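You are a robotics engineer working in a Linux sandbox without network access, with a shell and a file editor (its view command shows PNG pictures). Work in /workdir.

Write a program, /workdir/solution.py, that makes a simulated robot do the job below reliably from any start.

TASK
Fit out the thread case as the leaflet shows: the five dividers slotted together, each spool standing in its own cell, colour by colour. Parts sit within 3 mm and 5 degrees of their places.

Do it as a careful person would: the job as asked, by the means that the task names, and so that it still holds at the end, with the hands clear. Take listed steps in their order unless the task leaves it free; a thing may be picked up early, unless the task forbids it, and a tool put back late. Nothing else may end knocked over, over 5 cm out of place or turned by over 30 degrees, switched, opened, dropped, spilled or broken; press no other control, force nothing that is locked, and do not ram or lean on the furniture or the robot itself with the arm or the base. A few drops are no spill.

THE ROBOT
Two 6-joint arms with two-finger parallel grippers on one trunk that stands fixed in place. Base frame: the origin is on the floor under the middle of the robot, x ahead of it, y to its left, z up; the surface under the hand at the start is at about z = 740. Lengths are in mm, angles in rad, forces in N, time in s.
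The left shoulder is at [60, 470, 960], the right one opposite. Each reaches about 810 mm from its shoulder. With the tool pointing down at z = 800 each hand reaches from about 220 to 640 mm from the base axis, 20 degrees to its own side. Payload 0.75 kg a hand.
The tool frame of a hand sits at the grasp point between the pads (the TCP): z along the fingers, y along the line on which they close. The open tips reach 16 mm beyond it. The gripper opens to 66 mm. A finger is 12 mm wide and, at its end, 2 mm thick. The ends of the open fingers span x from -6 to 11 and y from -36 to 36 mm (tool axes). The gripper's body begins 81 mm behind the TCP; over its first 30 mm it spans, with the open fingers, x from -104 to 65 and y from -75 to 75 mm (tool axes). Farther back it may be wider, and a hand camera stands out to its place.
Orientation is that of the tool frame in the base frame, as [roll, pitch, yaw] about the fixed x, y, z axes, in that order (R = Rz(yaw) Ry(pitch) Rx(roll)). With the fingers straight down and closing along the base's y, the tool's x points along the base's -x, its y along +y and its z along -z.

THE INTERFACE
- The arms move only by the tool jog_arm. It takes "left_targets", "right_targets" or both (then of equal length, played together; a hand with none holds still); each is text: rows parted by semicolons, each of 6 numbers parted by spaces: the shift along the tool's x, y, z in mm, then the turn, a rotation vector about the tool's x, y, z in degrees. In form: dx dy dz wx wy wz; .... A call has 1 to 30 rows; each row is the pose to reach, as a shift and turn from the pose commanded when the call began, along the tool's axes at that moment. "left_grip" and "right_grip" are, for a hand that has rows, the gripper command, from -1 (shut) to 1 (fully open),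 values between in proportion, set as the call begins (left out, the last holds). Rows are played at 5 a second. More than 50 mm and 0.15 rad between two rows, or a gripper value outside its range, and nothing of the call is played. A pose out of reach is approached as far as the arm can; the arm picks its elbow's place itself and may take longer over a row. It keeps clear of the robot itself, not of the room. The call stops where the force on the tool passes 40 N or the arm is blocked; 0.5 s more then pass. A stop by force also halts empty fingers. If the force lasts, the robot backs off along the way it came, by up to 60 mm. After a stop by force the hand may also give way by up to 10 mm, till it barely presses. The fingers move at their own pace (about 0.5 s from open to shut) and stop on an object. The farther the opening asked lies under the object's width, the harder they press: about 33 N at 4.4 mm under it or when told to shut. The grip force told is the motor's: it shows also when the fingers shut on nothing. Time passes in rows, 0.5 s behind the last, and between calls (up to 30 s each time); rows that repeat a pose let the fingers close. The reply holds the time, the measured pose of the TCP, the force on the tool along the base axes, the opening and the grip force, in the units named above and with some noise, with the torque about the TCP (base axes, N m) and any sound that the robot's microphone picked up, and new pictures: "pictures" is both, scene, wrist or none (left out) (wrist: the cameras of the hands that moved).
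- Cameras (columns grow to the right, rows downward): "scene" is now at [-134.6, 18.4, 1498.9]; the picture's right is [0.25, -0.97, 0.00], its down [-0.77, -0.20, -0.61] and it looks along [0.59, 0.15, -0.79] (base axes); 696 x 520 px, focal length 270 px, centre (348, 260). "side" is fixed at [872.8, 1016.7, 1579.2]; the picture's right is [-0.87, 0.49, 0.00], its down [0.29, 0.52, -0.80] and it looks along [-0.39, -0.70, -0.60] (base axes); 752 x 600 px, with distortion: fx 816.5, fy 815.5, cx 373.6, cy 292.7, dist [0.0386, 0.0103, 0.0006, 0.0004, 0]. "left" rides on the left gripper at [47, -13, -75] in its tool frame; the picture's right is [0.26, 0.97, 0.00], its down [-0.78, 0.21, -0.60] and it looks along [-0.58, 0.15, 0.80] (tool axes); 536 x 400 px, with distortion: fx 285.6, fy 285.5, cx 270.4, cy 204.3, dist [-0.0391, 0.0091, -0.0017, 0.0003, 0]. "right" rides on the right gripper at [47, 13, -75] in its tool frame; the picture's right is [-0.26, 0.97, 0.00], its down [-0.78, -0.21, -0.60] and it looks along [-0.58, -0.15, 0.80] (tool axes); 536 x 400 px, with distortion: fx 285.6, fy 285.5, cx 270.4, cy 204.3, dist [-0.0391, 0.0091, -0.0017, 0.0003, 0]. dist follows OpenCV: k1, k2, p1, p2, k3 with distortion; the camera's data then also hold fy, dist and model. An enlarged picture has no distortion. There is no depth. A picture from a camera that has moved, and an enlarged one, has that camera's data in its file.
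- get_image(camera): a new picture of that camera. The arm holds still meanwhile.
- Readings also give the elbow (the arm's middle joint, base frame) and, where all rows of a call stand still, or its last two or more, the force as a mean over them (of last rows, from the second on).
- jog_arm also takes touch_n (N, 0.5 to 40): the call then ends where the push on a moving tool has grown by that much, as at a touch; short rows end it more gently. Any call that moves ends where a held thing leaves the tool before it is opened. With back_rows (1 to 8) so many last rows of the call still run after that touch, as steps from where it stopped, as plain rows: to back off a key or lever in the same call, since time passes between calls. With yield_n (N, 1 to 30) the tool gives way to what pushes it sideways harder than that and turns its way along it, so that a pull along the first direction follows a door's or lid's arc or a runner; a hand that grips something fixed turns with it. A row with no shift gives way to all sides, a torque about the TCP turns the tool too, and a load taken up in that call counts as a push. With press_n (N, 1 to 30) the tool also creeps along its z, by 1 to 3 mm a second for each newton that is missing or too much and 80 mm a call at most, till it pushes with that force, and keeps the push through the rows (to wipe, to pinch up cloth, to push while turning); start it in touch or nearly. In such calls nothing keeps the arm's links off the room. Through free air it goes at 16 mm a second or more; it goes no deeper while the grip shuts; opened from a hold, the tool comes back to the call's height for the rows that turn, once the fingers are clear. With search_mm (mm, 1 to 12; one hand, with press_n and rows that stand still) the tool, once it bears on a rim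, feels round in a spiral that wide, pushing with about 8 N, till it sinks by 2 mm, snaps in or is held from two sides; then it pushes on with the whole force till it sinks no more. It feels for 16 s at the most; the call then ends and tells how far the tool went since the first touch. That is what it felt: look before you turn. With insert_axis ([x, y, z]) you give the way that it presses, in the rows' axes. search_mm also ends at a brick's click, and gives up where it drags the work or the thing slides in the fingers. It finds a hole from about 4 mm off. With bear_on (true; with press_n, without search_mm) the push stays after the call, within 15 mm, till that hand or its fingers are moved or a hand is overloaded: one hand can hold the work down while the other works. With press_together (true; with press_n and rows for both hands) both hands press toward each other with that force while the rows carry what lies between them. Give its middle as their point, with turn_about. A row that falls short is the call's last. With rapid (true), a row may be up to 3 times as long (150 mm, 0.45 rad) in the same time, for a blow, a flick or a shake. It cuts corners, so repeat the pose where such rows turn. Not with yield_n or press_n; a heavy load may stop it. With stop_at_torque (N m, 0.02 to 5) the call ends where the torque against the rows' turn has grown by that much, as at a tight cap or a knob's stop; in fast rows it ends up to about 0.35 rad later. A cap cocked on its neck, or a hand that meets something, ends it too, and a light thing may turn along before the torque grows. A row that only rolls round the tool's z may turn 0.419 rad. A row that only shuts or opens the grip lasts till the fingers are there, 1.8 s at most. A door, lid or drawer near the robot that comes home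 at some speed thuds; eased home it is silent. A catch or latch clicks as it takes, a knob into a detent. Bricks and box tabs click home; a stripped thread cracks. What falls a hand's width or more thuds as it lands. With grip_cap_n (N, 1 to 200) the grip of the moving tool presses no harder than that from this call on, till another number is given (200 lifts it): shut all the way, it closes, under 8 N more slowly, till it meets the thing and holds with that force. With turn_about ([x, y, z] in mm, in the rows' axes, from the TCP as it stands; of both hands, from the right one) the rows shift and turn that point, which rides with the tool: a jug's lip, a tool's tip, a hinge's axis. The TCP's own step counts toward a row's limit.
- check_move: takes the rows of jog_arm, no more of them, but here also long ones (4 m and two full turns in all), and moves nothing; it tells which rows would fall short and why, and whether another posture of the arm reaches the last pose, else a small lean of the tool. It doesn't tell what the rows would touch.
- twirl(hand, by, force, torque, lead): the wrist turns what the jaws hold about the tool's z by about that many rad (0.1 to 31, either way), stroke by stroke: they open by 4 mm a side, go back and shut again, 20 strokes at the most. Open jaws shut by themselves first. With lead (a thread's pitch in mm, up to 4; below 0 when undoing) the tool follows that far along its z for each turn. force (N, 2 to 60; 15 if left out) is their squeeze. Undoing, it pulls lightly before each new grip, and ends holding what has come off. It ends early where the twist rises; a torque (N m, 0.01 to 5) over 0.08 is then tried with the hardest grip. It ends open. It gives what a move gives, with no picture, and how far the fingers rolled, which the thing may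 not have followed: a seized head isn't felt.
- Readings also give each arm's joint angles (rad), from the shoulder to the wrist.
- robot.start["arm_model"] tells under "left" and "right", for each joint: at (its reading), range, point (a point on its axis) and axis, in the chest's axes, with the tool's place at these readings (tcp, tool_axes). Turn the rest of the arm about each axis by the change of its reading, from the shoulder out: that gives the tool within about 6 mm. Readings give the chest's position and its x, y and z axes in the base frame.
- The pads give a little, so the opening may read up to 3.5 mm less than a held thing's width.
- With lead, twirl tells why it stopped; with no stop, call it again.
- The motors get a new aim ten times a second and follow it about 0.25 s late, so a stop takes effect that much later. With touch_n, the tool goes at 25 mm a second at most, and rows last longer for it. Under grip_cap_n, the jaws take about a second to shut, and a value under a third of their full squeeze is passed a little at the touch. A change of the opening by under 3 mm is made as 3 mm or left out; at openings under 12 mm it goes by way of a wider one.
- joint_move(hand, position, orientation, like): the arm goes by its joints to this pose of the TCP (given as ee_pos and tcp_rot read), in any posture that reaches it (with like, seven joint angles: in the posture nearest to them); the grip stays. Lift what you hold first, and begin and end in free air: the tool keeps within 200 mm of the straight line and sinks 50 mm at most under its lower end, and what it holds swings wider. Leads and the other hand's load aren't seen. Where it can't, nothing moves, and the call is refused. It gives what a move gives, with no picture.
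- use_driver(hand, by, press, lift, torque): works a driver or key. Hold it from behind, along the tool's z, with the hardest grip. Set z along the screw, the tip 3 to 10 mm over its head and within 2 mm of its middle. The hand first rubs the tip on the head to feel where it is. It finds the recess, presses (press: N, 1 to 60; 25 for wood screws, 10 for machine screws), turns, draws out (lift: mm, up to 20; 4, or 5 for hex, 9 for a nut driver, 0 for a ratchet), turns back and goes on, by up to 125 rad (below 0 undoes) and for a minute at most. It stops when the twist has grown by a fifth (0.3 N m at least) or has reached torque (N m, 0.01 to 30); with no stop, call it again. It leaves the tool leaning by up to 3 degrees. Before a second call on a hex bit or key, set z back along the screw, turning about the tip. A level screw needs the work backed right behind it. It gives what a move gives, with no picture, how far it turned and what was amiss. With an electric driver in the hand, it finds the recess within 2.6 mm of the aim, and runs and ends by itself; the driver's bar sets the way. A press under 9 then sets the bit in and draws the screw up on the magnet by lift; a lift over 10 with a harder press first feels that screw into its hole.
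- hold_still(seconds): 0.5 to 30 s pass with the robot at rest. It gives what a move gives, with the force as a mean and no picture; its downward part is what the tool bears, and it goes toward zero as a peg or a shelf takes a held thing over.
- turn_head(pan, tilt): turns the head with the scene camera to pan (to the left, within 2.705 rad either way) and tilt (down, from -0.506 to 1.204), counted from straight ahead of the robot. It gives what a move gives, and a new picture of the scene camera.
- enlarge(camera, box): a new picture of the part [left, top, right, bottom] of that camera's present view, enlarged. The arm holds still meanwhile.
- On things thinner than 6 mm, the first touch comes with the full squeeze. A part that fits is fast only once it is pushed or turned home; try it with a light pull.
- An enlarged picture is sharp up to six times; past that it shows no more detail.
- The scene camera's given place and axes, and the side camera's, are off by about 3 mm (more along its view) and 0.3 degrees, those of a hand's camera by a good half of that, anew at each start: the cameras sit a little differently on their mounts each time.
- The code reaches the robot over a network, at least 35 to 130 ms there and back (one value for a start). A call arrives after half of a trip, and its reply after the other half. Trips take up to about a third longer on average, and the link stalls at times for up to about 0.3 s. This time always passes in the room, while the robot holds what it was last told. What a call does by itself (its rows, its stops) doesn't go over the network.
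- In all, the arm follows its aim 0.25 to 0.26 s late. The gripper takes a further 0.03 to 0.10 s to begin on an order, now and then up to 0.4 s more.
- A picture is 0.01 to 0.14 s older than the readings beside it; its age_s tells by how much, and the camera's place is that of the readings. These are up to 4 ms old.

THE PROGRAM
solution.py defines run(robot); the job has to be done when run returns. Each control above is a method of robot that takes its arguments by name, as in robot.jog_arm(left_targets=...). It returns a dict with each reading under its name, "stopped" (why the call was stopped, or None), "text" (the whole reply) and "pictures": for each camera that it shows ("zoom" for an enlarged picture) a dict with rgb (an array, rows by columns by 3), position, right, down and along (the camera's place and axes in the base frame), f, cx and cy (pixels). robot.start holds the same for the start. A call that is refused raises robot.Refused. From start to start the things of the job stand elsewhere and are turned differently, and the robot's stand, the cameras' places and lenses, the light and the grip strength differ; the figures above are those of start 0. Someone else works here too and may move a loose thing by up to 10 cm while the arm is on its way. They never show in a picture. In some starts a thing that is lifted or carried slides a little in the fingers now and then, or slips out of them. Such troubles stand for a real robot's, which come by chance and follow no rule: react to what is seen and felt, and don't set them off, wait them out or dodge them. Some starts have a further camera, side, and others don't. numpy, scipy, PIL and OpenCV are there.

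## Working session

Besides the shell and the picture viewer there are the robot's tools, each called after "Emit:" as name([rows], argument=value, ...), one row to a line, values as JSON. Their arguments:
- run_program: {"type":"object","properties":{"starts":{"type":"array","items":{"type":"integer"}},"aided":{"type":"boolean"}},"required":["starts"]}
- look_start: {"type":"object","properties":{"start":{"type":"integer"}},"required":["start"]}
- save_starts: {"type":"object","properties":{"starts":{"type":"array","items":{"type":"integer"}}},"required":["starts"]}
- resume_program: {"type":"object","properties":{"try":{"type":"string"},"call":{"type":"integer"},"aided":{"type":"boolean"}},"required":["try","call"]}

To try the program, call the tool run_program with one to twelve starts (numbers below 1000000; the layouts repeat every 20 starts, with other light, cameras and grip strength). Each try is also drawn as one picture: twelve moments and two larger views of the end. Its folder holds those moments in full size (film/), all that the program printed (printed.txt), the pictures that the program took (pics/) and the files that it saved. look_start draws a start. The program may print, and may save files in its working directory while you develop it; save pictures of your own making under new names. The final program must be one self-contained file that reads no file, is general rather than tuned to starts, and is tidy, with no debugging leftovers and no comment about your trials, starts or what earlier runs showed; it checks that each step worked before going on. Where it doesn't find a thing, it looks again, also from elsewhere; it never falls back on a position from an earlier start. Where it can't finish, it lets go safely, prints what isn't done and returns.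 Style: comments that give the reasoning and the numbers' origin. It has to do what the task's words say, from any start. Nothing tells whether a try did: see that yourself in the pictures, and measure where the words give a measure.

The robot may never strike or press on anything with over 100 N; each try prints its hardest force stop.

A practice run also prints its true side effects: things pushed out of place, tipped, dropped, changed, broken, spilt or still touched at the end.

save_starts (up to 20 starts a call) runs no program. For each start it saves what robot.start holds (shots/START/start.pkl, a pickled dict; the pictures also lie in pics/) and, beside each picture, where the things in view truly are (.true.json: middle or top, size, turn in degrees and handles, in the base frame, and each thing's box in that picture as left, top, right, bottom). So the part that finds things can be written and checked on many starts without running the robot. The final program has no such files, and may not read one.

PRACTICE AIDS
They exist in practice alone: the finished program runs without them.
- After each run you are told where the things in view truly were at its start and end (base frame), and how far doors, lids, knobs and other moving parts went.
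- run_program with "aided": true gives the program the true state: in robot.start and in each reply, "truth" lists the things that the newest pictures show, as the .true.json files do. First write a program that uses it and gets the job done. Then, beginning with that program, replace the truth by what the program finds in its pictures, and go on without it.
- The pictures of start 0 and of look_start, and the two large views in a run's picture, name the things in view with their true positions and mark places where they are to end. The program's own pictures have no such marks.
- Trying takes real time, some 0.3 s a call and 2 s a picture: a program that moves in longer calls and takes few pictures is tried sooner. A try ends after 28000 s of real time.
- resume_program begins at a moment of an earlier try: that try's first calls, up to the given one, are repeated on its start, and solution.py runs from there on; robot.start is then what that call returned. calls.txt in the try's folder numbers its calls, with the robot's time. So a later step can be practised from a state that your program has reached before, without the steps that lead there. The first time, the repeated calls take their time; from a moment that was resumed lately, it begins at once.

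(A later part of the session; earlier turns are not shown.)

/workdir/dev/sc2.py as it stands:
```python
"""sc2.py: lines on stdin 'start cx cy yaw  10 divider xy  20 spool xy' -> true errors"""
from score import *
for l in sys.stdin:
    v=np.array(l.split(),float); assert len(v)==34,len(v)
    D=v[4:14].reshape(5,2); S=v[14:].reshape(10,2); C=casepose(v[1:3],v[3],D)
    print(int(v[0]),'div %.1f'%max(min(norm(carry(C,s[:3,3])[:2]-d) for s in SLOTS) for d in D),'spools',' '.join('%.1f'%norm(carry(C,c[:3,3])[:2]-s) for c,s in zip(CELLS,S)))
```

Emit:
run_program(starts=[300,301,302,303,304,305,306,307,308,309])

```text
start 300: the program ran to its end; ended at 1242 s after 894 calls; force stops 0; side effects: none; picture: runs/019_start300/film.png
truly, at the start (base frame, mm): thread case middle [420.0, 64.0, 761.0], turned 37.0 degrees; long divider middle [400.0, 438.0, 763.0], turned 13.0 degrees; long divider middle [432.0, 297.0, 763.0], turned 13.0 degrees; short divider middle [408.0, 403.0, 763.0], turned 13.0 degrees; short divider middle [416.0, 368.0, 763.0], turned 13.0 degrees; short divider middle [424.0, 332.0, 763.0], turned 13.0 degrees; cotton spool middle [434.0, -250.0, 778.0], turned -90.0 degrees; cotton spool middle [277.0, -333.0, 778.0], turned 31.0 degrees; cotton spool middle [532.0, -163.0, 778.0], turned -9.0 degrees; cotton spool middle [366.0, -250.0, 778.0], turned -90.0 degrees; cotton spool middle [502.0, -318.0, 778.0], turned -90.0 degrees; cotton spool middle [213.0, -159.0, 757.0], turned 89.0 degrees; cotton spool middle [366.0, -318.0, 778.0], turned -90.0 degrees; cotton spool middle [502.0, -250.0, 778.0], turned -90.0 degrees; cotton spool middle [366.0, -182.0, 778.0], turned -90.0 degrees; cotton spool middle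 [434.0, -182.0, 778.0], turned -90.0 degrees
truly, at the end (base frame, mm): thread case middle [414.0, 71.0, 761.0], turned 37.0 degrees; long divider middle [393.0, 99.0, 767.0], turned -143.0 degrees; long divider middle [424.0, 58.0, 767.0], turned -143.0 degrees; short divider middle [367.0, 47.0, 767.0], turned -53.0 degrees; short divider middle [409.0, 79.0, 767.0], turned -53.0 degrees; short divider middle [450.0, 109.0, 767.0], turned -53.0 degrees; cotton spool middle [315.0, 73.0, 782.0], turned 27.0 degrees; cotton spool middle [357.0, 104.0, 782.0], turned -12.0 degrees; cotton spool middle [399.0, 136.0, 782.0], turned 89.0 degrees; cotton spool middle [440.0, 168.0, 782.0], turned 17.0 degrees; cotton spool middle [346.0, 31.0, 782.0], turned 26.0 degrees; cotton spool middle [387.0, 63.0, 782.0], turned -120.0 degrees; cotton spool middle [429.0, 93.0, 782.0], turned -162.0 degrees; cotton spool middle [472.0, 125.0, 782.0], turned 97.0 degrees; cotton spool middle [378.0, -10.0, 782.0], turned -42.0 degrees; cotton spool middle [420.0, 21.0, 782.0], turned 67.0 degrees
While trying to stand the blue spool in its cell: the right arm was stopped (stopped in row 4 (right hand): the held thing left the tool; the commanded pose is now the measured one)

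start 301: the program ran to its end; ended at 1072 s after 748 calls; force stops 0; side effects: none; picture: runs/019_start301/film.png
truly, at the start (base frame, mm): thread case middle [373.0, 58.0, 761.0], turned -18.0 degrees; long divider middle [466.0, 481.0, 763.0], turned -22.0 degrees; long divider middle [412.0, 348.0, 763.0], turned -22.0 degrees; short divider middle [453.0, 448.0, 763.0], turned -22.0 degrees; short divider middle [439.0, 415.0, 763.0], turned -22.0 degrees; short divider middle [426.0, 381.0, 763.0], turned -22.0 degrees; cotton spool middle [434.0, -200.0, 778.0], turned -90.0 degrees; cotton spool middle [298.0, -268.0, 778.0], turned -90.0 degrees; cotton spool middle [536.0, -136.0, 778.0], turned -115.0 degrees; cotton spool middle [366.0, -200.0, 778.0], turned -90.0 degrees; cotton spool middle [592.0, -270.0, 770.0], turned -63.0 degrees; cotton spool middle [298.0, -132.0, 778.0], turned -90.0 degrees; cotton spool middle [366.0, -268.0, 778.0], turned -90.0 degrees; cotton spool middle [502.0, -200.0, 778.0], turned -90.0 degrees; cotton spool middle [366.0, -132.0, 778.0], turned -90.0 degrees; cotton spool middle [434.0, -132.0, 778.0], turned -90.0 degrees
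truly, at the end (base frame, mm): thread case middle [387.0, 64.0, 761.0], turned -10.0 degrees; long divider middle [393.0, 99.0, 767.0], turned -10.0 degrees; long divider middle [384.0, 48.0, 767.0], turned -10.0 degrees; short divider middle [337.0, 82.0, 767.0], turned -100.0 degrees; short divider middle [388.0, 74.0, 767.0], turned -100.0 degrees; short divider middle [439.0, 65.0, 767.0], turned -100.0 degrees; cotton spool middle [319.0, 137.0, 782.0], turned 170.0 degrees; cotton spool middle [372.0, 128.0, 782.0], turned -171.0 degrees; cotton spool middle [422.0, 121.0, 782.0], turned 5.0 degrees; cotton spool middle [474.0, 111.0, 782.0], turned -81.0 degrees; cotton spool middle [312.0, 87.0, 782.0], turned 7.0 degrees; cotton spool middle [362.0, 77.0, 782.0], turned -31.0 degrees; cotton spool middle [415.0, 69.0, 782.0], turned 0.0 degrees; cotton spool middle [466.0, 61.0, 782.0], turned 19.0 degrees; cotton spool middle [302.0, 35.0, 782.0], turned 90.0 degrees; cotton spool middle [353.0, 26.0, 782.0], turned 0.0 degrees

start 302: the program ran to its end; ended at 1153 s after 800 calls; force stops 0; side effects: none; picture: runs/019_start302/film.png
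truly, at the start (base frame, mm): thread case middle [427.0, 96.0, 761.0], turned 177.0 degrees; long divider middle [430.0, 446.0, 763.0], turned 32.0 degrees; long divider middle [506.0, 324.0, 763.0], turned 32.0 degrees; short divider middle [449.0, 416.0, 763.0], turned 32.0 degrees; short divider middle [468.0, 385.0, 763.0], turned 32.0 degrees; short divider middle [487.0, 354.0, 763.0], turned 32.0 degrees; cotton spool middle [481.0, -201.0, 778.0], turned -87.0 degrees; cotton spool middle [349.0, -277.0, 778.0], turned -87.0 degrees; cotton spool middle [575.0, -97.0, 778.0], turned 140.0 degrees; cotton spool middle [413.0, -205.0, 778.0], turned -87.0 degrees; cotton spool middle [553.0, -266.0, 778.0], turned -87.0 degrees; cotton spool middle [347.0, -113.0, 778.0], turned 39.0 degrees; cotton spool middle [417.0, -273.0, 778.0], turned -87.0 degrees; cotton spool middle [549.0, -198.0, 778.0], turned -87.0 degrees; cotton spool middle [410.0, -137.0, 778.0], turned -87.0 degrees; cotton spool middle [478.0, -134.0, 778.0], turned -87.0 degrees
truly, at the end (base frame, mm): thread case middle [423.0, 102.0, 761.0], turned 177.0 degrees; long divider middle [424.0, 119.0, 767.0], turned -3.0 degrees; long divider middle [421.0, 67.0, 767.0], turned 177.0 degrees; short divider middle [370.0, 95.0, 767.0], turned -93.0 degrees; short divider middle [422.0, 93.0, 767.0], turned -93.0 degrees; short divider middle [474.0, 90.0, 767.0], turned 87.0 degrees; cotton spool middle [499.0, 37.0, 782.0], turned 40.0 degrees; cotton spool middle [446.0, 39.0, 782.0], turned 31.0 degrees; cotton spool middle [394.0, 42.0, 782.0], turned 148.0 degrees; cotton spool middle [342.0, 45.0, 782.0], turned -10.0 degrees; cotton spool middle [499.0, 89.0, 782.0], turned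 -59.0 degrees; cotton spool middle [448.0, 92.0, 782.0], turned -43.0 degrees; cotton spool middle [396.0, 94.0, 782.0], turned -162.0 degrees; cotton spool middle [345.0, 97.0, 782.0], turned -9.0 degrees; cotton spool middle [502.0, 141.0, 782.0], turned -29.0 degrees; cotton spool middle [450.0, 143.0, 782.0], turned 31.0 degrees
While trying to stand the purple spool in its cell: the purple spool is not where it was expected

start 303: the program ran to its end; ended at 1347 s after 899 calls; force stops 0; side effects: none; picture: runs/019_start303/film.png
truly, at the start (base frame, mm): thread case middle [492.0, 55.0, 761.0], turned 59.0 degrees; long divider middle [382.0, 391.0, 763.0], turned 0.0 degrees; long divider middle [381.0, 247.0, 763.0], turned 0.0 degrees; short divider middle [382.0, 355.0, 763.0], turned 0.0 degrees; short divider middle [382.0, 319.0, 763.0], turned 0.0 degrees; short divider middle [381.0, 283.0, 763.0], turned 0.0 degrees; cotton spool middle [484.0, -250.0, 778.0], turned -90.0 degrees; cotton spool middle [347.0, -340.0, 778.0], turned 23.0 degrees; cotton spool middle [577.0, -181.0, 778.0], turned -65.0 degrees; cotton spool middle [416.0, -250.0, 778.0], turned -90.0 degrees; cotton spool middle [552.0, -318.0, 778.0], turned -90.0 degrees; cotton spool middle [348.0, -94.0, 757.0], turned 7.0 degrees; cotton spool middle [416.0, -318.0, 778.0], turned -90.0 degrees; cotton spool middle [552.0, -250.0, 778.0], turned -90.0 degrees; cotton spool middle [416.0, -182.0, 778.0], turned -90.0 degrees; cotton spool middle [490.0, -148.0, 778.0], turned -63.0 degrees
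truly, at the end (base frame, mm): thread case middle [478.0, 55.0, 761.0], turned 59.0 degrees; long divider middle [448.0, 73.0, 767.0], turned -121.0 degrees; long divider middle [492.0, 47.0, 767.0], turned -121.0 degrees; short divider middle [497.0, 105.0, 767.0], turned -31.0 degrees; short divider middle [470.0, 60.0, 767.0], turned -31.0 degrees; short divider middle [443.0, 16.0, 767.0], turned -31.0 degrees; cotton spool middle [385.0, 19.0, 782.0], turned 69.0 degrees; cotton spool middle [412.0, 64.0, 782.0], turned -97.0 degrees; cotton spool middle [438.0, 109.0, 782.0], turned 24.0 degrees; cotton spool middle [465.0, 153.0, 782.0], turned 10.0 degrees; cotton spool middle [430.0, -7.0, 782.0], turned -51.0 degrees; cotton spool middle [458.0, 38.0, 782.0], turned -154.0 degrees; cotton spool middle [483.0, 82.0, 782.0], turned -101.0 degrees; cotton spool middle [510.0, 126.0, 782.0], turned -81.0 degrees; cotton spool middle [474.0, -33.0, 782.0], turned -20.0 degrees; cotton spool middle [501.0, 11.0, 782.0], turned 77.0 degrees

start 304: the program ran to its end; ended at 1086 s after 765 calls; force stops 0; side effects: none; picture: runs/019_start304/film.png
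truly, at the start (base frame, mm): thread case middle [554.0, -24.0, 761.0], turned -100.0 degrees; long divider middle [507.0, 339.0, 763.0], turned -16.0 degrees; long divider middle [468.0, 201.0, 763.0], turned -16.0 degrees; short divider middle [497.0, 305.0, 763.0], turned -16.0 degrees; short divider middle [488.0, 270.0, 763.0], turned -16.0 degrees; short divider middle [478.0, 235.0, 763.0], turned -16.0 degrees; cotton spool middle [534.0, -350.0, 778.0], turned -90.0 degrees; cotton spool middle [398.0, -417.0, 778.0], turned -90.0 degrees; cotton spool middle [601.0, -254.0, 778.0], turned -7.0 degrees; cotton spool middle [466.0, -350.0, 778.0], turned -90.0 degrees; cotton spool middle [620.0, -416.0, 778.0], turned -90.0 degrees; cotton spool middle [389.0, -255.0, 778.0], turned 30.0 degrees; cotton spool middle [466.0, -418.0, 778.0], turned -90.0 degrees; cotton spool middle [602.0, -350.0, 778.0], turned -90.0 degrees; cotton spool middle [467.0, -282.0, 778.0], turned -90.0 degrees; cotton spool middle [535.0, -282.0, 778.0], turned -90.0 degrees
truly, at the end (base frame, mm): thread case middle [518.0, -16.0, 761.0], turned -81.0 degrees; long divider middle [501.0, -19.0, 767.0], turned -81.0 degrees; long divider middle [552.0, -11.0, 767.0], turned -81.0 degrees; short divider middle [519.0, 36.0, 767.0], turned 9.0 degrees; short divider middle [526.0, -15.0, 767.0], turned 9.0 degrees; short divider middle [535.0, -66.0, 767.0], turned 9.0 degrees; cotton spool middle [567.0, 69.0, 782.0], turned 29.0 degrees; cotton spool middle [574.0, 19.0, 782.0], turned -179.0 degrees; cotton spool middle [583.0, -32.0, 782.0], turned 91.0 degrees; cotton spool middle [590.0, -84.0, 782.0], turned -161.0 degrees; cotton spool middle [513.0, 61.0,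 782.0], turned -71.0 degrees; cotton spool middle [523.0, 12.0, 782.0], turned -60.0 degrees; cotton spool middle [531.0, -41.0, 782.0], turned 29.0 degrees; cotton spool middle [539.0, -91.0, 782.0], turned -12.0 degrees; cotton spool middle [463.0, 54.0, 782.0], turned 40.0 degrees; cotton spool middle [473.0, 3.0, 782.0], turned 17.0 degrees
While trying to stand the orange spool in its cell: the orange spool is not where it was expected

start 305: the program ran to its end; ended at 1124 s after 834 calls; force stops 0; side effects: none; picture: runs/019_start305/film.png
truly, at the start (base frame, mm): thread case middle [414.0, 61.0, 761.0], turned 103.0 degrees; long divider middle [439.0, 429.0, 763.0], turned -21.0 degrees; long divider middle [387.0, 295.0, 763.0], turned -21.0 degrees; short divider middle [426.0, 395.0, 763.0], turned -21.0 degrees; short divider middle [413.0, 362.0, 763.0], turned -21.0 degrees; short divider middle [400.0, 328.0, 763.0], turned -21.0 degrees; cotton spool middle [434.0, -250.0, 778.0], turned -90.0 degrees; cotton spool middle [281.0, -345.0, 778.0], turned 102.0 degrees; cotton spool middle [499.0, -149.0, 778.0], turned 167.0 degrees; cotton spool middle [366.0, -250.0, 778.0], turned -90.0 degrees; cotton spool middle [677.0, -249.0, 770.0], turned -46.0 degrees; cotton spool middle [289.0, -171.0, 778.0], turned 125.0 degrees; cotton spool middle [366.0, -318.0, 778.0], turned -90.0 degrees; cotton spool middle [536.0, -244.0, 778.0], turned -85.0 degrees; cotton spool middle [366.0, -182.0, 778.0], turned -90.0 degrees; cotton spool middle [434.0, -182.0, 778.0], turned -90.0 degrees
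truly, at the end (base frame, mm): thread case middle [413.0, 62.0, 761.0], turned 102.0 degrees; long divider middle [379.0, 55.0, 767.0], turned -78.0 degrees; long divider middle [430.0, 66.0, 767.0], turned -78.0 degrees; short divider middle [393.0, 112.0, 767.0], turned 12.0 degrees; short divider middle [404.0, 61.0, 767.0], turned 12.0 degrees; short divider middle [415.0, 10.0, 767.0], turned 12.0 degrees; cotton spool middle [371.0, -27.0, 782.0], turned 33.0 degrees; cotton spool middle [359.0, 25.0, 782.0], turned -115.0 degrees; cotton spool middle [348.0, 74.0, 782.0], turned -100.0 degrees; cotton spool middle [337.0, 127.0, 782.0], turned -158.0 degrees; cotton spool middle [421.0, -16.0, 782.0], turned -13.0 degrees; cotton spool middle [410.0, 36.0, 782.0], turned 128.0 degrees; cotton spool middle [398.0, 86.0, 782.0], turned 42.0 degrees; cotton spool middle [387.0, 137.0, 782.0], turned -162.0 degrees; cotton spool middle [472.0, -4.0, 782.0], turned 23.0 degrees; cotton spool middle [461.0, 47.0, 782.0], turned -77.0 degrees

start 306: the program ran to its end; ended at 1187 s after 845 calls; force stops 0; side effects: none; picture: runs/019_start306/film.png
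truly, at the start (base frame, mm): thread case middle [365.0, 49.0, 761.0], turned 31.0 degrees; long divider middle [385.0, 423.0, 763.0], turned 10.0 degrees; long divider middle [409.0, 281.0, 763.0], turned 10.0 degrees; short divider middle [391.0, 388.0, 763.0], turned 10.0 degrees; short divider middle [397.0, 352.0, 763.0], turned 10.0 degrees; short divider middle [403.0, 317.0, 763.0], turned 10.0 degrees; cotton spool middle [382.0, -250.0, 778.0], turned -81.0 degrees; cotton spool middle [258.0, -337.0, 778.0], turned -81.0 degrees; cotton spool middle [475.0, -161.0, 778.0], turned -177.0 degrees; cotton spool middle [315.0, -260.0, 778.0], turned -81.0 degrees; cotton spool middle [460.0, -307.0, 778.0], turned -81.0 degrees; cotton spool middle [238.0, -203.0, 778.0], turned -81.0 degrees; cotton spool middle [325.0, -327.0, 778.0], turned -81.0 degrees; cotton spool middle [453.0, -229.0, 778.0], turned -149.0 degrees; cotton spool middle [305.0, -192.0, 778.0], turned -81.0 degrees; cotton spool middle [372.0, -182.0, 778.0], turned -81.0 degrees
truly, at the end (base frame, mm): thread case middle [364.0, 48.0, 761.0], turned 30.0 degrees; long divider middle [347.0, 79.0, 767.0], turned -150.0 degrees; long divider middle [372.0, 33.0, 767.0], turned -150.0 degrees; short divider middle [314.0, 31.0, 767.0], turned -61.0 degrees; short divider middle [359.0, 56.0, 767.0], turned -60.0 degrees; short divider middle [405.0, 82.0, 767.0], turned -60.0 degrees; cotton spool middle [266.0, 64.0, 782.0], turned 28.0 degrees; cotton spool middle [311.0, 88.0, 782.0], turned 68.0 degrees; cotton spool middle [356.0, 115.0, 782.0], turned -48.0 degrees; cotton spool middle [402.0, 140.0, 782.0], turned -122.0 degrees; cotton spool middle [293.0, 18.0, 782.0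], turned 17.0 degrees; cotton spool middle [337.0, 44.0, 782.0], turned -142.0 degrees; cotton spool middle [383.0, 69.0, 782.0], turned 58.0 degrees; cotton spool middle [427.0, 95.0, 782.0], turned 133.0 degrees; cotton spool middle [317.0, -28.0, 782.0], turned 58.0 degrees; cotton spool middle [362.0, -1.0, 782.0], turned 107.0 degrees
While trying to stand the pink spool in its cell: the pink spool is not where it was expected
While trying to stand the pink spool in its cell: the pink spool cannot be taken as it lies

start 307: the program ran to its end; ended at 1145 s after 832 calls; force stops 0; side effects: none; picture: runs/019_start307/film.png
truly, at the start (base frame, mm): thread case middle [415.0, -128.0, 761.0], turned -99.0 degrees; long divider middle [365.0, 273.0, 763.0], turned 25.0 degrees; long divider middle [426.0, 142.0, 763.0], turned 25.0 degrees; short divider middle [380.0, 240.0, 763.0], turned 25.0 degrees; short divider middle [395.0, 208.0, 763.0], turned 25.0 degrees; short divider middle [411.0, 175.0, 763.0], turned 25.0 degrees; cotton spool middle [430.0, -405.0, 778.0], turned -91.0 degrees; cotton spool middle [206.0, -491.0, 757.0], turned 87.0 degrees; cotton spool middle [500.0, -339.0, 778.0], turned -91.0 degrees; cotton spool middle [362.0, -404.0, 778.0], turned -91.0 degrees; cotton spool middle [497.0, -475.0, 778.0], turned -91.0 degrees; cotton spool middle [263.0, -330.0, 778.0], turned 74.0 degrees; cotton spool middle [361.0, -472.0, 778.0], turned -91.0 degrees; cotton spool middle [498.0, -407.0, 778.0], turned -91.0 degrees; cotton spool middle [364.0, -336.0, 778.0], turned -91.0 degrees; cotton spool middle [436.0, -305.0, 778.0], turned 2.0 degrees
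truly, at the end (base frame, mm): thread case middle [404.0, -118.0, 761.0], turned -99.0 degrees; long divider middle [387.0, -115.0, 767.0], turned -99.0 degrees; long divider middle [438.0, -123.0, 767.0], turned 81.0 degrees; short divider middle [421.0, -68.0, 767.0], turned 171.0 degrees; short divider middle [413.0, -119.0, 767.0], turned 171.0 degrees; short divider middle [404.0, -170.0, 767.0], turned 171.0 degrees; cotton spool middle [475.0, -50.0, 782.0], turned 20.0 degrees; cotton spool middle [469.0, -101.0, 782.0], turned 49.0 degrees; cotton spool middle [459.0, -152.0, 782.0], turned 20.0 degrees; cotton spool middle [452.0, -203.0, 782.0], turned -71.0 degrees; cotton spool middle [424.0, -41.0, 782.0], turned 60.0 degrees; cotton spool middle [417.0, -93.0, 782.0], turned 75.0 degrees; cotton spool middle [409.0, -144.0, 782.0], turned -30.0 degrees; cotton spool middle [400.0, -196.0, 782.0], turned -20.0 degrees; cotton spool middle [373.0, -33.0, 782.0], turned 0.0 degrees; cotton spool middle [365.0, -86.0, 782.0], turned 4.0 degrees

start 308: the program ran to its end; ended at 1202 s after 834 calls; force stops 0; side effects: none; picture: runs/019_start308/film.png
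truly, at the start (base frame, mm): thread case middle [487.0, -47.0, 761.0], turned 60.0 degrees; long divider middle [425.0, 305.0, 763.0], turned 5.0 degrees; long divider middle [436.0, 162.0, 763.0], turned 5.0 degrees; short divider middle [428.0, 269.0, 763.0], turned 5.0 degrees; short divider middle [431.0, 233.0, 763.0], turned 5.0 degrees; short divider middle [434.0, 197.0, 763.0], turned 5.0 degrees; cotton spool middle [484.0, -350.0, 778.0], turned -90.0 degrees; cotton spool middle [333.0, -503.0, 757.0], turned 4.0 degrees; cotton spool middle [542.0, -249.0, 778.0], turned -17.0 degrees; cotton spool middle [416.0, -350.0, 778.0], turned -90.0 degrees; cotton spool middle [691.0, -416.0, 770.0], turned 26.0 degrees; cotton spool middle [354.0, -275.0, 778.0], turned -128.0 degrees; cotton spool middle [411.0, -449.0, 778.0], turned 117.0 degrees; cotton spool middle [571.0, -357.0, 778.0], turned 151.0 degrees; cotton spool middle [416.0, -282.0, 778.0], turned -90.0 degrees; cotton spool middle [484.0, -282.0, 778.0], turned -90.0 degrees
truly, at the end (base frame, mm): thread case middle [472.0, -40.0, 761.0], turned 69.0 degrees; long divider middle [439.0, -28.0, 767.0], turned -111.0 degrees; long divider middle [488.0, -46.0, 767.0], turned -111.0 degrees; short divider middle [481.0, 12.0, 767.0], turned -21.0 degrees; short divider middle [463.0, -36.0, 767.0], turned -21.0 degrees; short divider middle [445.0, -85.0, 767.0], turned -20.0 degrees; cotton spool middle [387.0, -91.0, 782.0], turned -141.0 degrees; cotton spool middle [406.0, -43.0, 782.0], turned -172.0 degrees; cotton spool middle [424.0, 7.0, 782.0], turned 73.0 degrees; cotton spool middle [441.0, 53.0, 782.0], turned 39.0 degrees; cotton spool middle [435.0, -110.0, 782.0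], turned 145.0 degrees; cotton spool middle [453.0, -61.0, 782.0], turned -48.0 degrees; cotton spool middle [473.0, -12.0, 782.0], turned -108.0 degrees; cotton spool middle [491.0, 36.0, 782.0], turned -91.0 degrees; cotton spool middle [484.0, -129.0, 782.0], turned -10.0 degrees; cotton spool middle [504.0, -79.0, 782.0], turned 0.0 degrees

start 309: the program ran to its end; ended at 1155 s after 835 calls; force stops 0; side effects: none; picture: runs/019_start309/film.png
truly, at the start (base frame, mm): thread case middle [441.0, -28.0, 761.0], turned -15.0 degrees; long divider middle [457.0, 314.0, 763.0], turned -19.0 degrees; long divider middle [411.0, 178.0, 763.0], turned -19.0 degrees; short divider middle [446.0, 280.0, 763.0], turned -19.0 degrees; short divider middle [434.0, 246.0, 763.0], turned -19.0 degrees; short divider middle [422.0, 212.0, 763.0], turned -19.0 degrees; cotton spool middle [434.0, -350.0, 778.0], turned -90.0 degrees; cotton spool middle [291.0, -448.0, 778.0], turned -157.0 degrees; cotton spool middle [589.0, -293.0, 757.0], turned -94.0 degrees; cotton spool middle [366.0, -350.0, 778.0], turned -90.0 degrees; cotton spool middle [502.0, -418.0, 778.0], turned -90.0 degrees; cotton spool middle [270.0, -255.0, 778.0], turned 92.0 degrees; cotton spool middle [366.0, -418.0, 778.0], turned -90.0 degrees; cotton spool middle [502.0, -350.0, 778.0], turned -90.0 degrees; cotton spool middle [366.0, -282.0, 778.0], turned -90.0 degrees; cotton spool middle [434.0, -282.0, 778.0], turned -90.0 degrees
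truly, at the end (base frame, mm): thread case middle [431.0, -17.0, 761.0], turned -15.0 degrees; long divider middle [440.0, 17.0, 767.0], turned -15.0 degrees; long divider middle [426.0, -33.0, 767.0], turned -15.0 degrees; short divider middle [383.0, 5.0, 767.0], turned -105.0 degrees; short divider middle [433.0, -9.0, 767.0], turned -105.0 degrees; short divider middle [484.0, -22.0, 767.0], turned -105.0 degrees; cotton spool middle [371.0, 62.0, 782.0], turned 24.0 degrees; cotton spool middle [422.0, 50.0, 782.0], turned -42.0 degrees; cotton spool middle [472.0, 34.0, 782.0], turned 52.0 degrees; cotton spool middle [521.0, 23.0, 782.0], turned 15.0 degrees; cotton spool middle [357.0, 12.0, 782.0], turned 146.0 degrees; cotton spool middle [408.0, -2.0, 782.0], turned 177.0 degrees; cotton spool middle [459.0, -14.0, 782.0], turned 26.0 degrees; cotton spool middle [508.0, -28.0, 782.0], turned 5.0 degrees; cotton spool middle [345.0, -39.0, 782.0], turned 86.0 degrees; cotton spool middle [393.0, -52.0, 782.0], turned -85.0 degrees
While trying to stand the grey spool in its cell: the right arm was stopped (stopped in row 10 (right hand): the held thing left the tool; the commanded pose is now the measured one)
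```

```bash
cd /workdir/dev; python3 sc2.py <<'EOF'
300 414 71 37 393 99 424 58 367 47 409 79 450 109 315 73 357 104 399 136 440 168 346 31 387 63 429 93 472 125 378 -10 420 21
301 387 64 -10 393 99 384 48 337 82 388 74 439 65 319 137 372 128 422 121 474 111 312 87 362 77 415 69 466 61 302 35 353 26
302 423 102 177 424 119 421 67 370 95 422 93 474 90 499 37 446 39 394 42 342 45 499 89 448 92 396 94 345 97 502 141 450 143
303 478 55 59 448 73 492 47 497 105 470 60 443 16 385 19 412 64 438 109 465 153 430 -7 458 38 483 82 510 126 474 -33 501 11
304 518 -16 -81 501 -19 552 -11 519 36 526 -15 535 -66 567 69 574 19 583 -32 590 -84 513 61 523 12 531 -41 539 -91 463 54 473 3
305 413 62 102 379 55 430 66 393 112 404 61 415 10 371 -27 359 25 348 74 337 127 421 -16 410 36 398 86 387 137 472 -4 461 47
306 364 48 30 347 79 372 33 314 31 359 56 405 82 266 64 311 88 356 115 402 140 293 18 337 44 383 69 427 95 317 -28 362 -1
307 404 -118 -99 387 -115 438 -123 421 -68 413 -119 404 -170 475 -50 469 -101 459 -152 452 -203 424 -41 417 -93 409 -144 400 -196 373 -33 365 -86
308 472 -40 69 439 -28 488 -46 481 12 463 -36 445 -85 387 -91 406 -43 424 7 441 53 435 -110 453 -61 473 -12 491 36 484 -129 504 -79
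309 431 -17 -15 440 17 426 -33 383 5 433 -9 484 -22 371 62 422 50 472 34 521 23 357 12 408 -2 459 -14 508 -28 345 -39 393 -52
EOF
ls ../runs/019_start300 ../runs/019_start300/film; ls ../runs/019_start300/pics | tail -4; df -h /workdir | tail -1
```

```text
300 div 0.8 spools 0.1 0.5 1.0 1.3 0.5 0.9 1.0 1.0 0.5 1.0
301 div 0.7 spools 1.5 1.1 1.1 0.4 0.7 1.0 1.1 1.2 0.7 1.0
302 div 0.7 spools 1.5 0.7 0.4 0.3 1.2 0.5 0.4 0.6 0.9 1.1
303 div 0.6 spools 1.1 0.6 1.0 1.1 0.3 1.4 0.6 0.9 0.7 0.2
304 div 0.7 spools 1.6 0.1 1.0 0.2 2.0 1.2 0.5 0.9 0.2 1.7
305 div 0.7 spools 1.5 0.7 1.2 1.0 0.6 0.9 0.8 0.9 1.1 1.1
306 div 0.6 spools 1.2 0.5 0.9 0.4 1.4 0.8 0.9 0.5 0.5 1.1
307 div 0.6 spools 1.5 1.1 1.4 1.5 1.6 0.5 0.9 0.3 1.1 0.9
308 div 0.7 spools 0.3 0.6 1.0 2.1 0.8 1.1 0.6 0.3 1.1 1.3
309 div 0.7 spools 0.4 1.5 1.1 1.8 0.9 0.4 1.3 0.8 0.9 1.6
../runs/019_start300:
calls.txt
film
film.png
pics
printed.txt
solution.py

../runs/019_start300/film:
00_0s.png
01_44s.png
02_86s.png
03_127s.png
04_188s.png
05_275s.png
06_422s.png
07_594s.png
08_786s.png
09_924s.png
10_1087s.png
11_1242s.png
944_left.json
944_left.png
945_zoom.json
945_zoom.png
/dev/vda        252G   12G   70G  15% /
```

View /workdir/runs/019_start309/film.png

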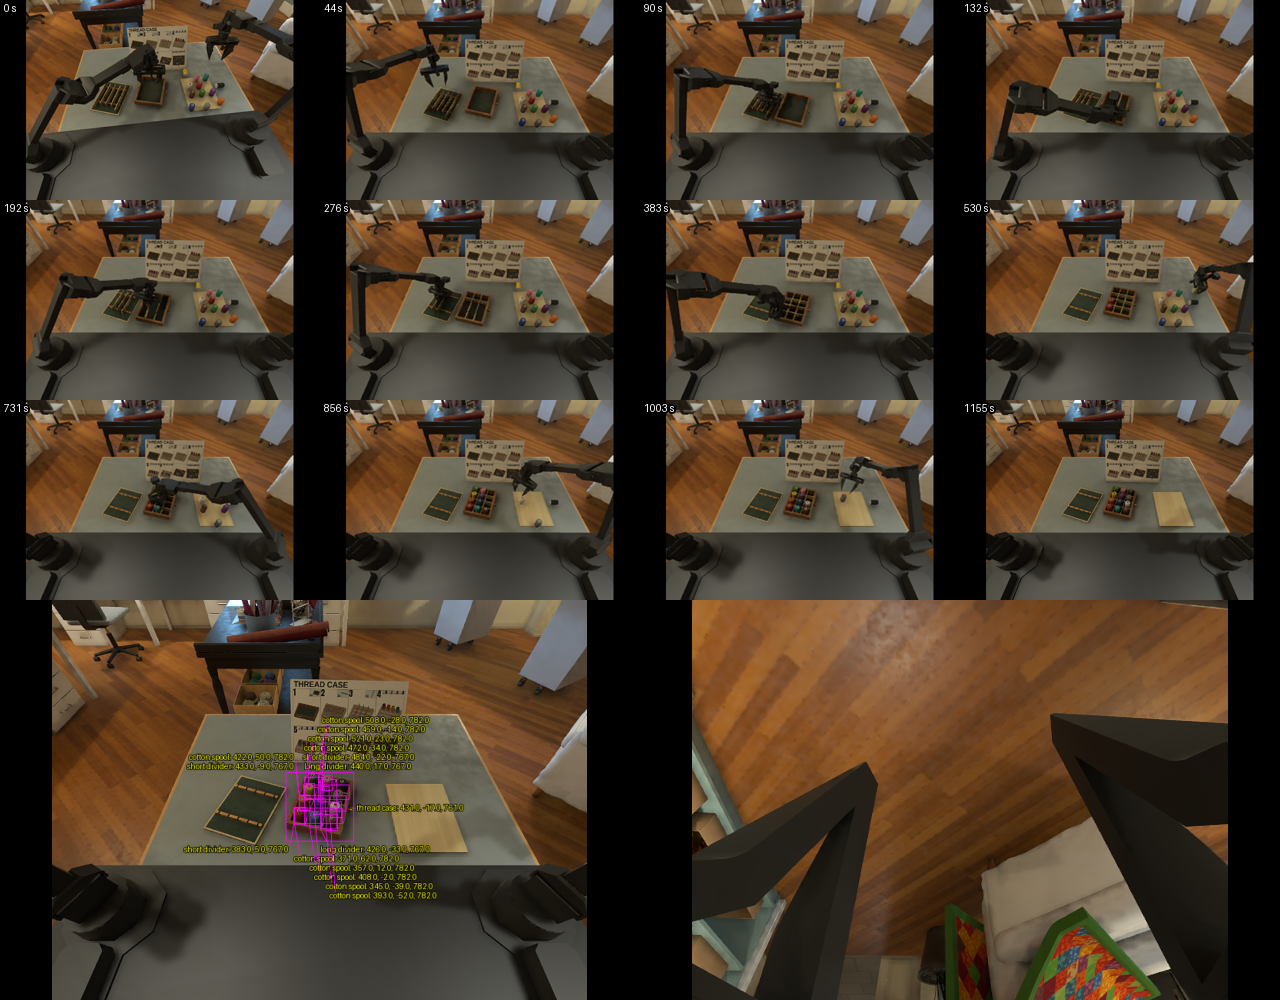

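```bash
cd /workdir/dev; cat > ends.py <<'EOF'
import sys,glob,cv2,os,numpy as np
for f in glob.glob('/workdir/v/*.png'): os.remove(f)
ims=[]
for d in sorted(glob.glob('/workdir/runs/%s_*'%sys.argv[1])):
    fs=sorted(glob.glob(d+'/pics/*_zoom.png'),key=lambda f:int(os.path.basename(f).split('_')[0]))
    im=cv2.imread(fs[-1]); im=cv2.resize(im,(480,360),interpolation=cv2.INTER_AREA); im=np.clip(im*(115/np.median(im)),0,255).astype(np.uint8)
    cv2.putText(im,d.split('start')[-1],(4,20),0,.7,(0,255,255),2); ims.append(im)
while len(ims)%4: ims.append(0*ims[0])
cv2.imwrite('/workdir/v/a.png',np.vstack([np.hstack(ims[i:i+4]) for i in range(0,len(ims),4)]))
EOF
python3 ends.py 019
```

```text
(no output)
```

View /workdir/v/a.png

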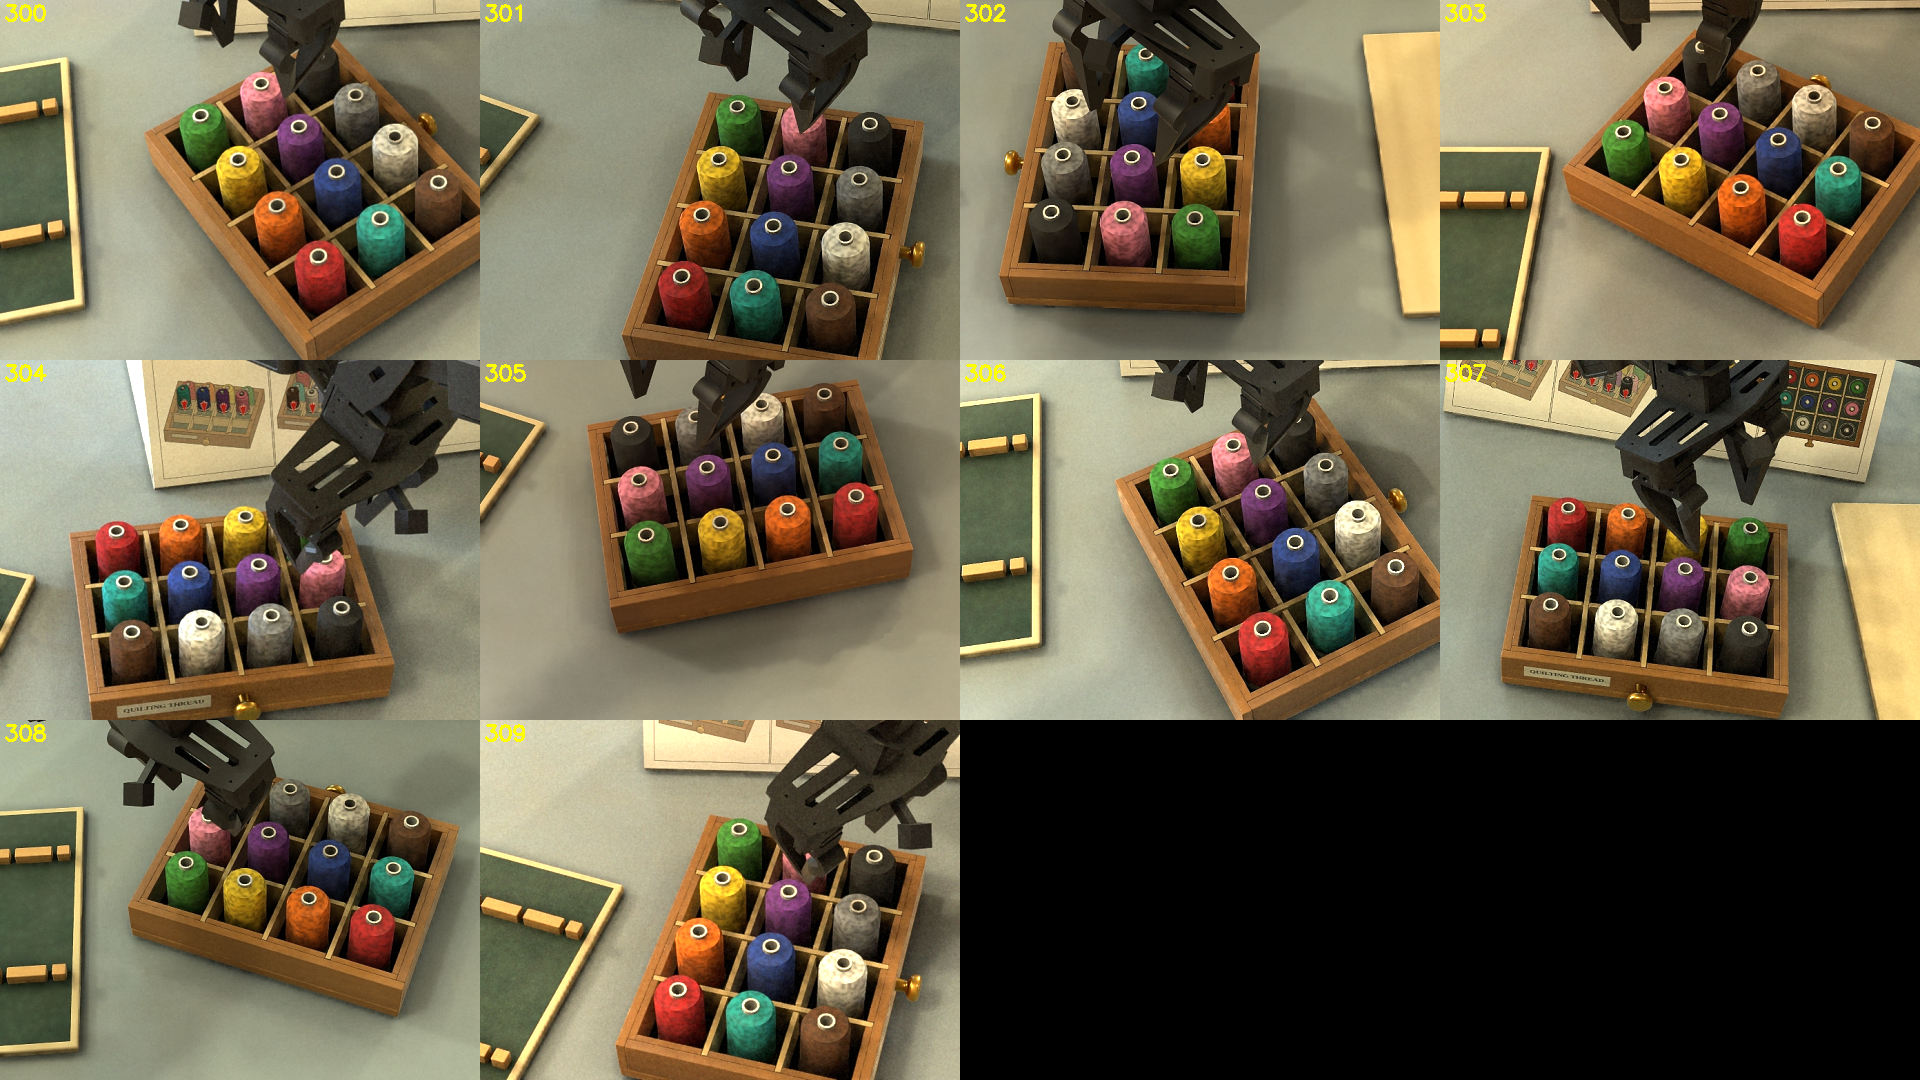

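```bash
cd /workdir; cmp solution.py dev/sol_019.py && echo same
```

```text
same
```

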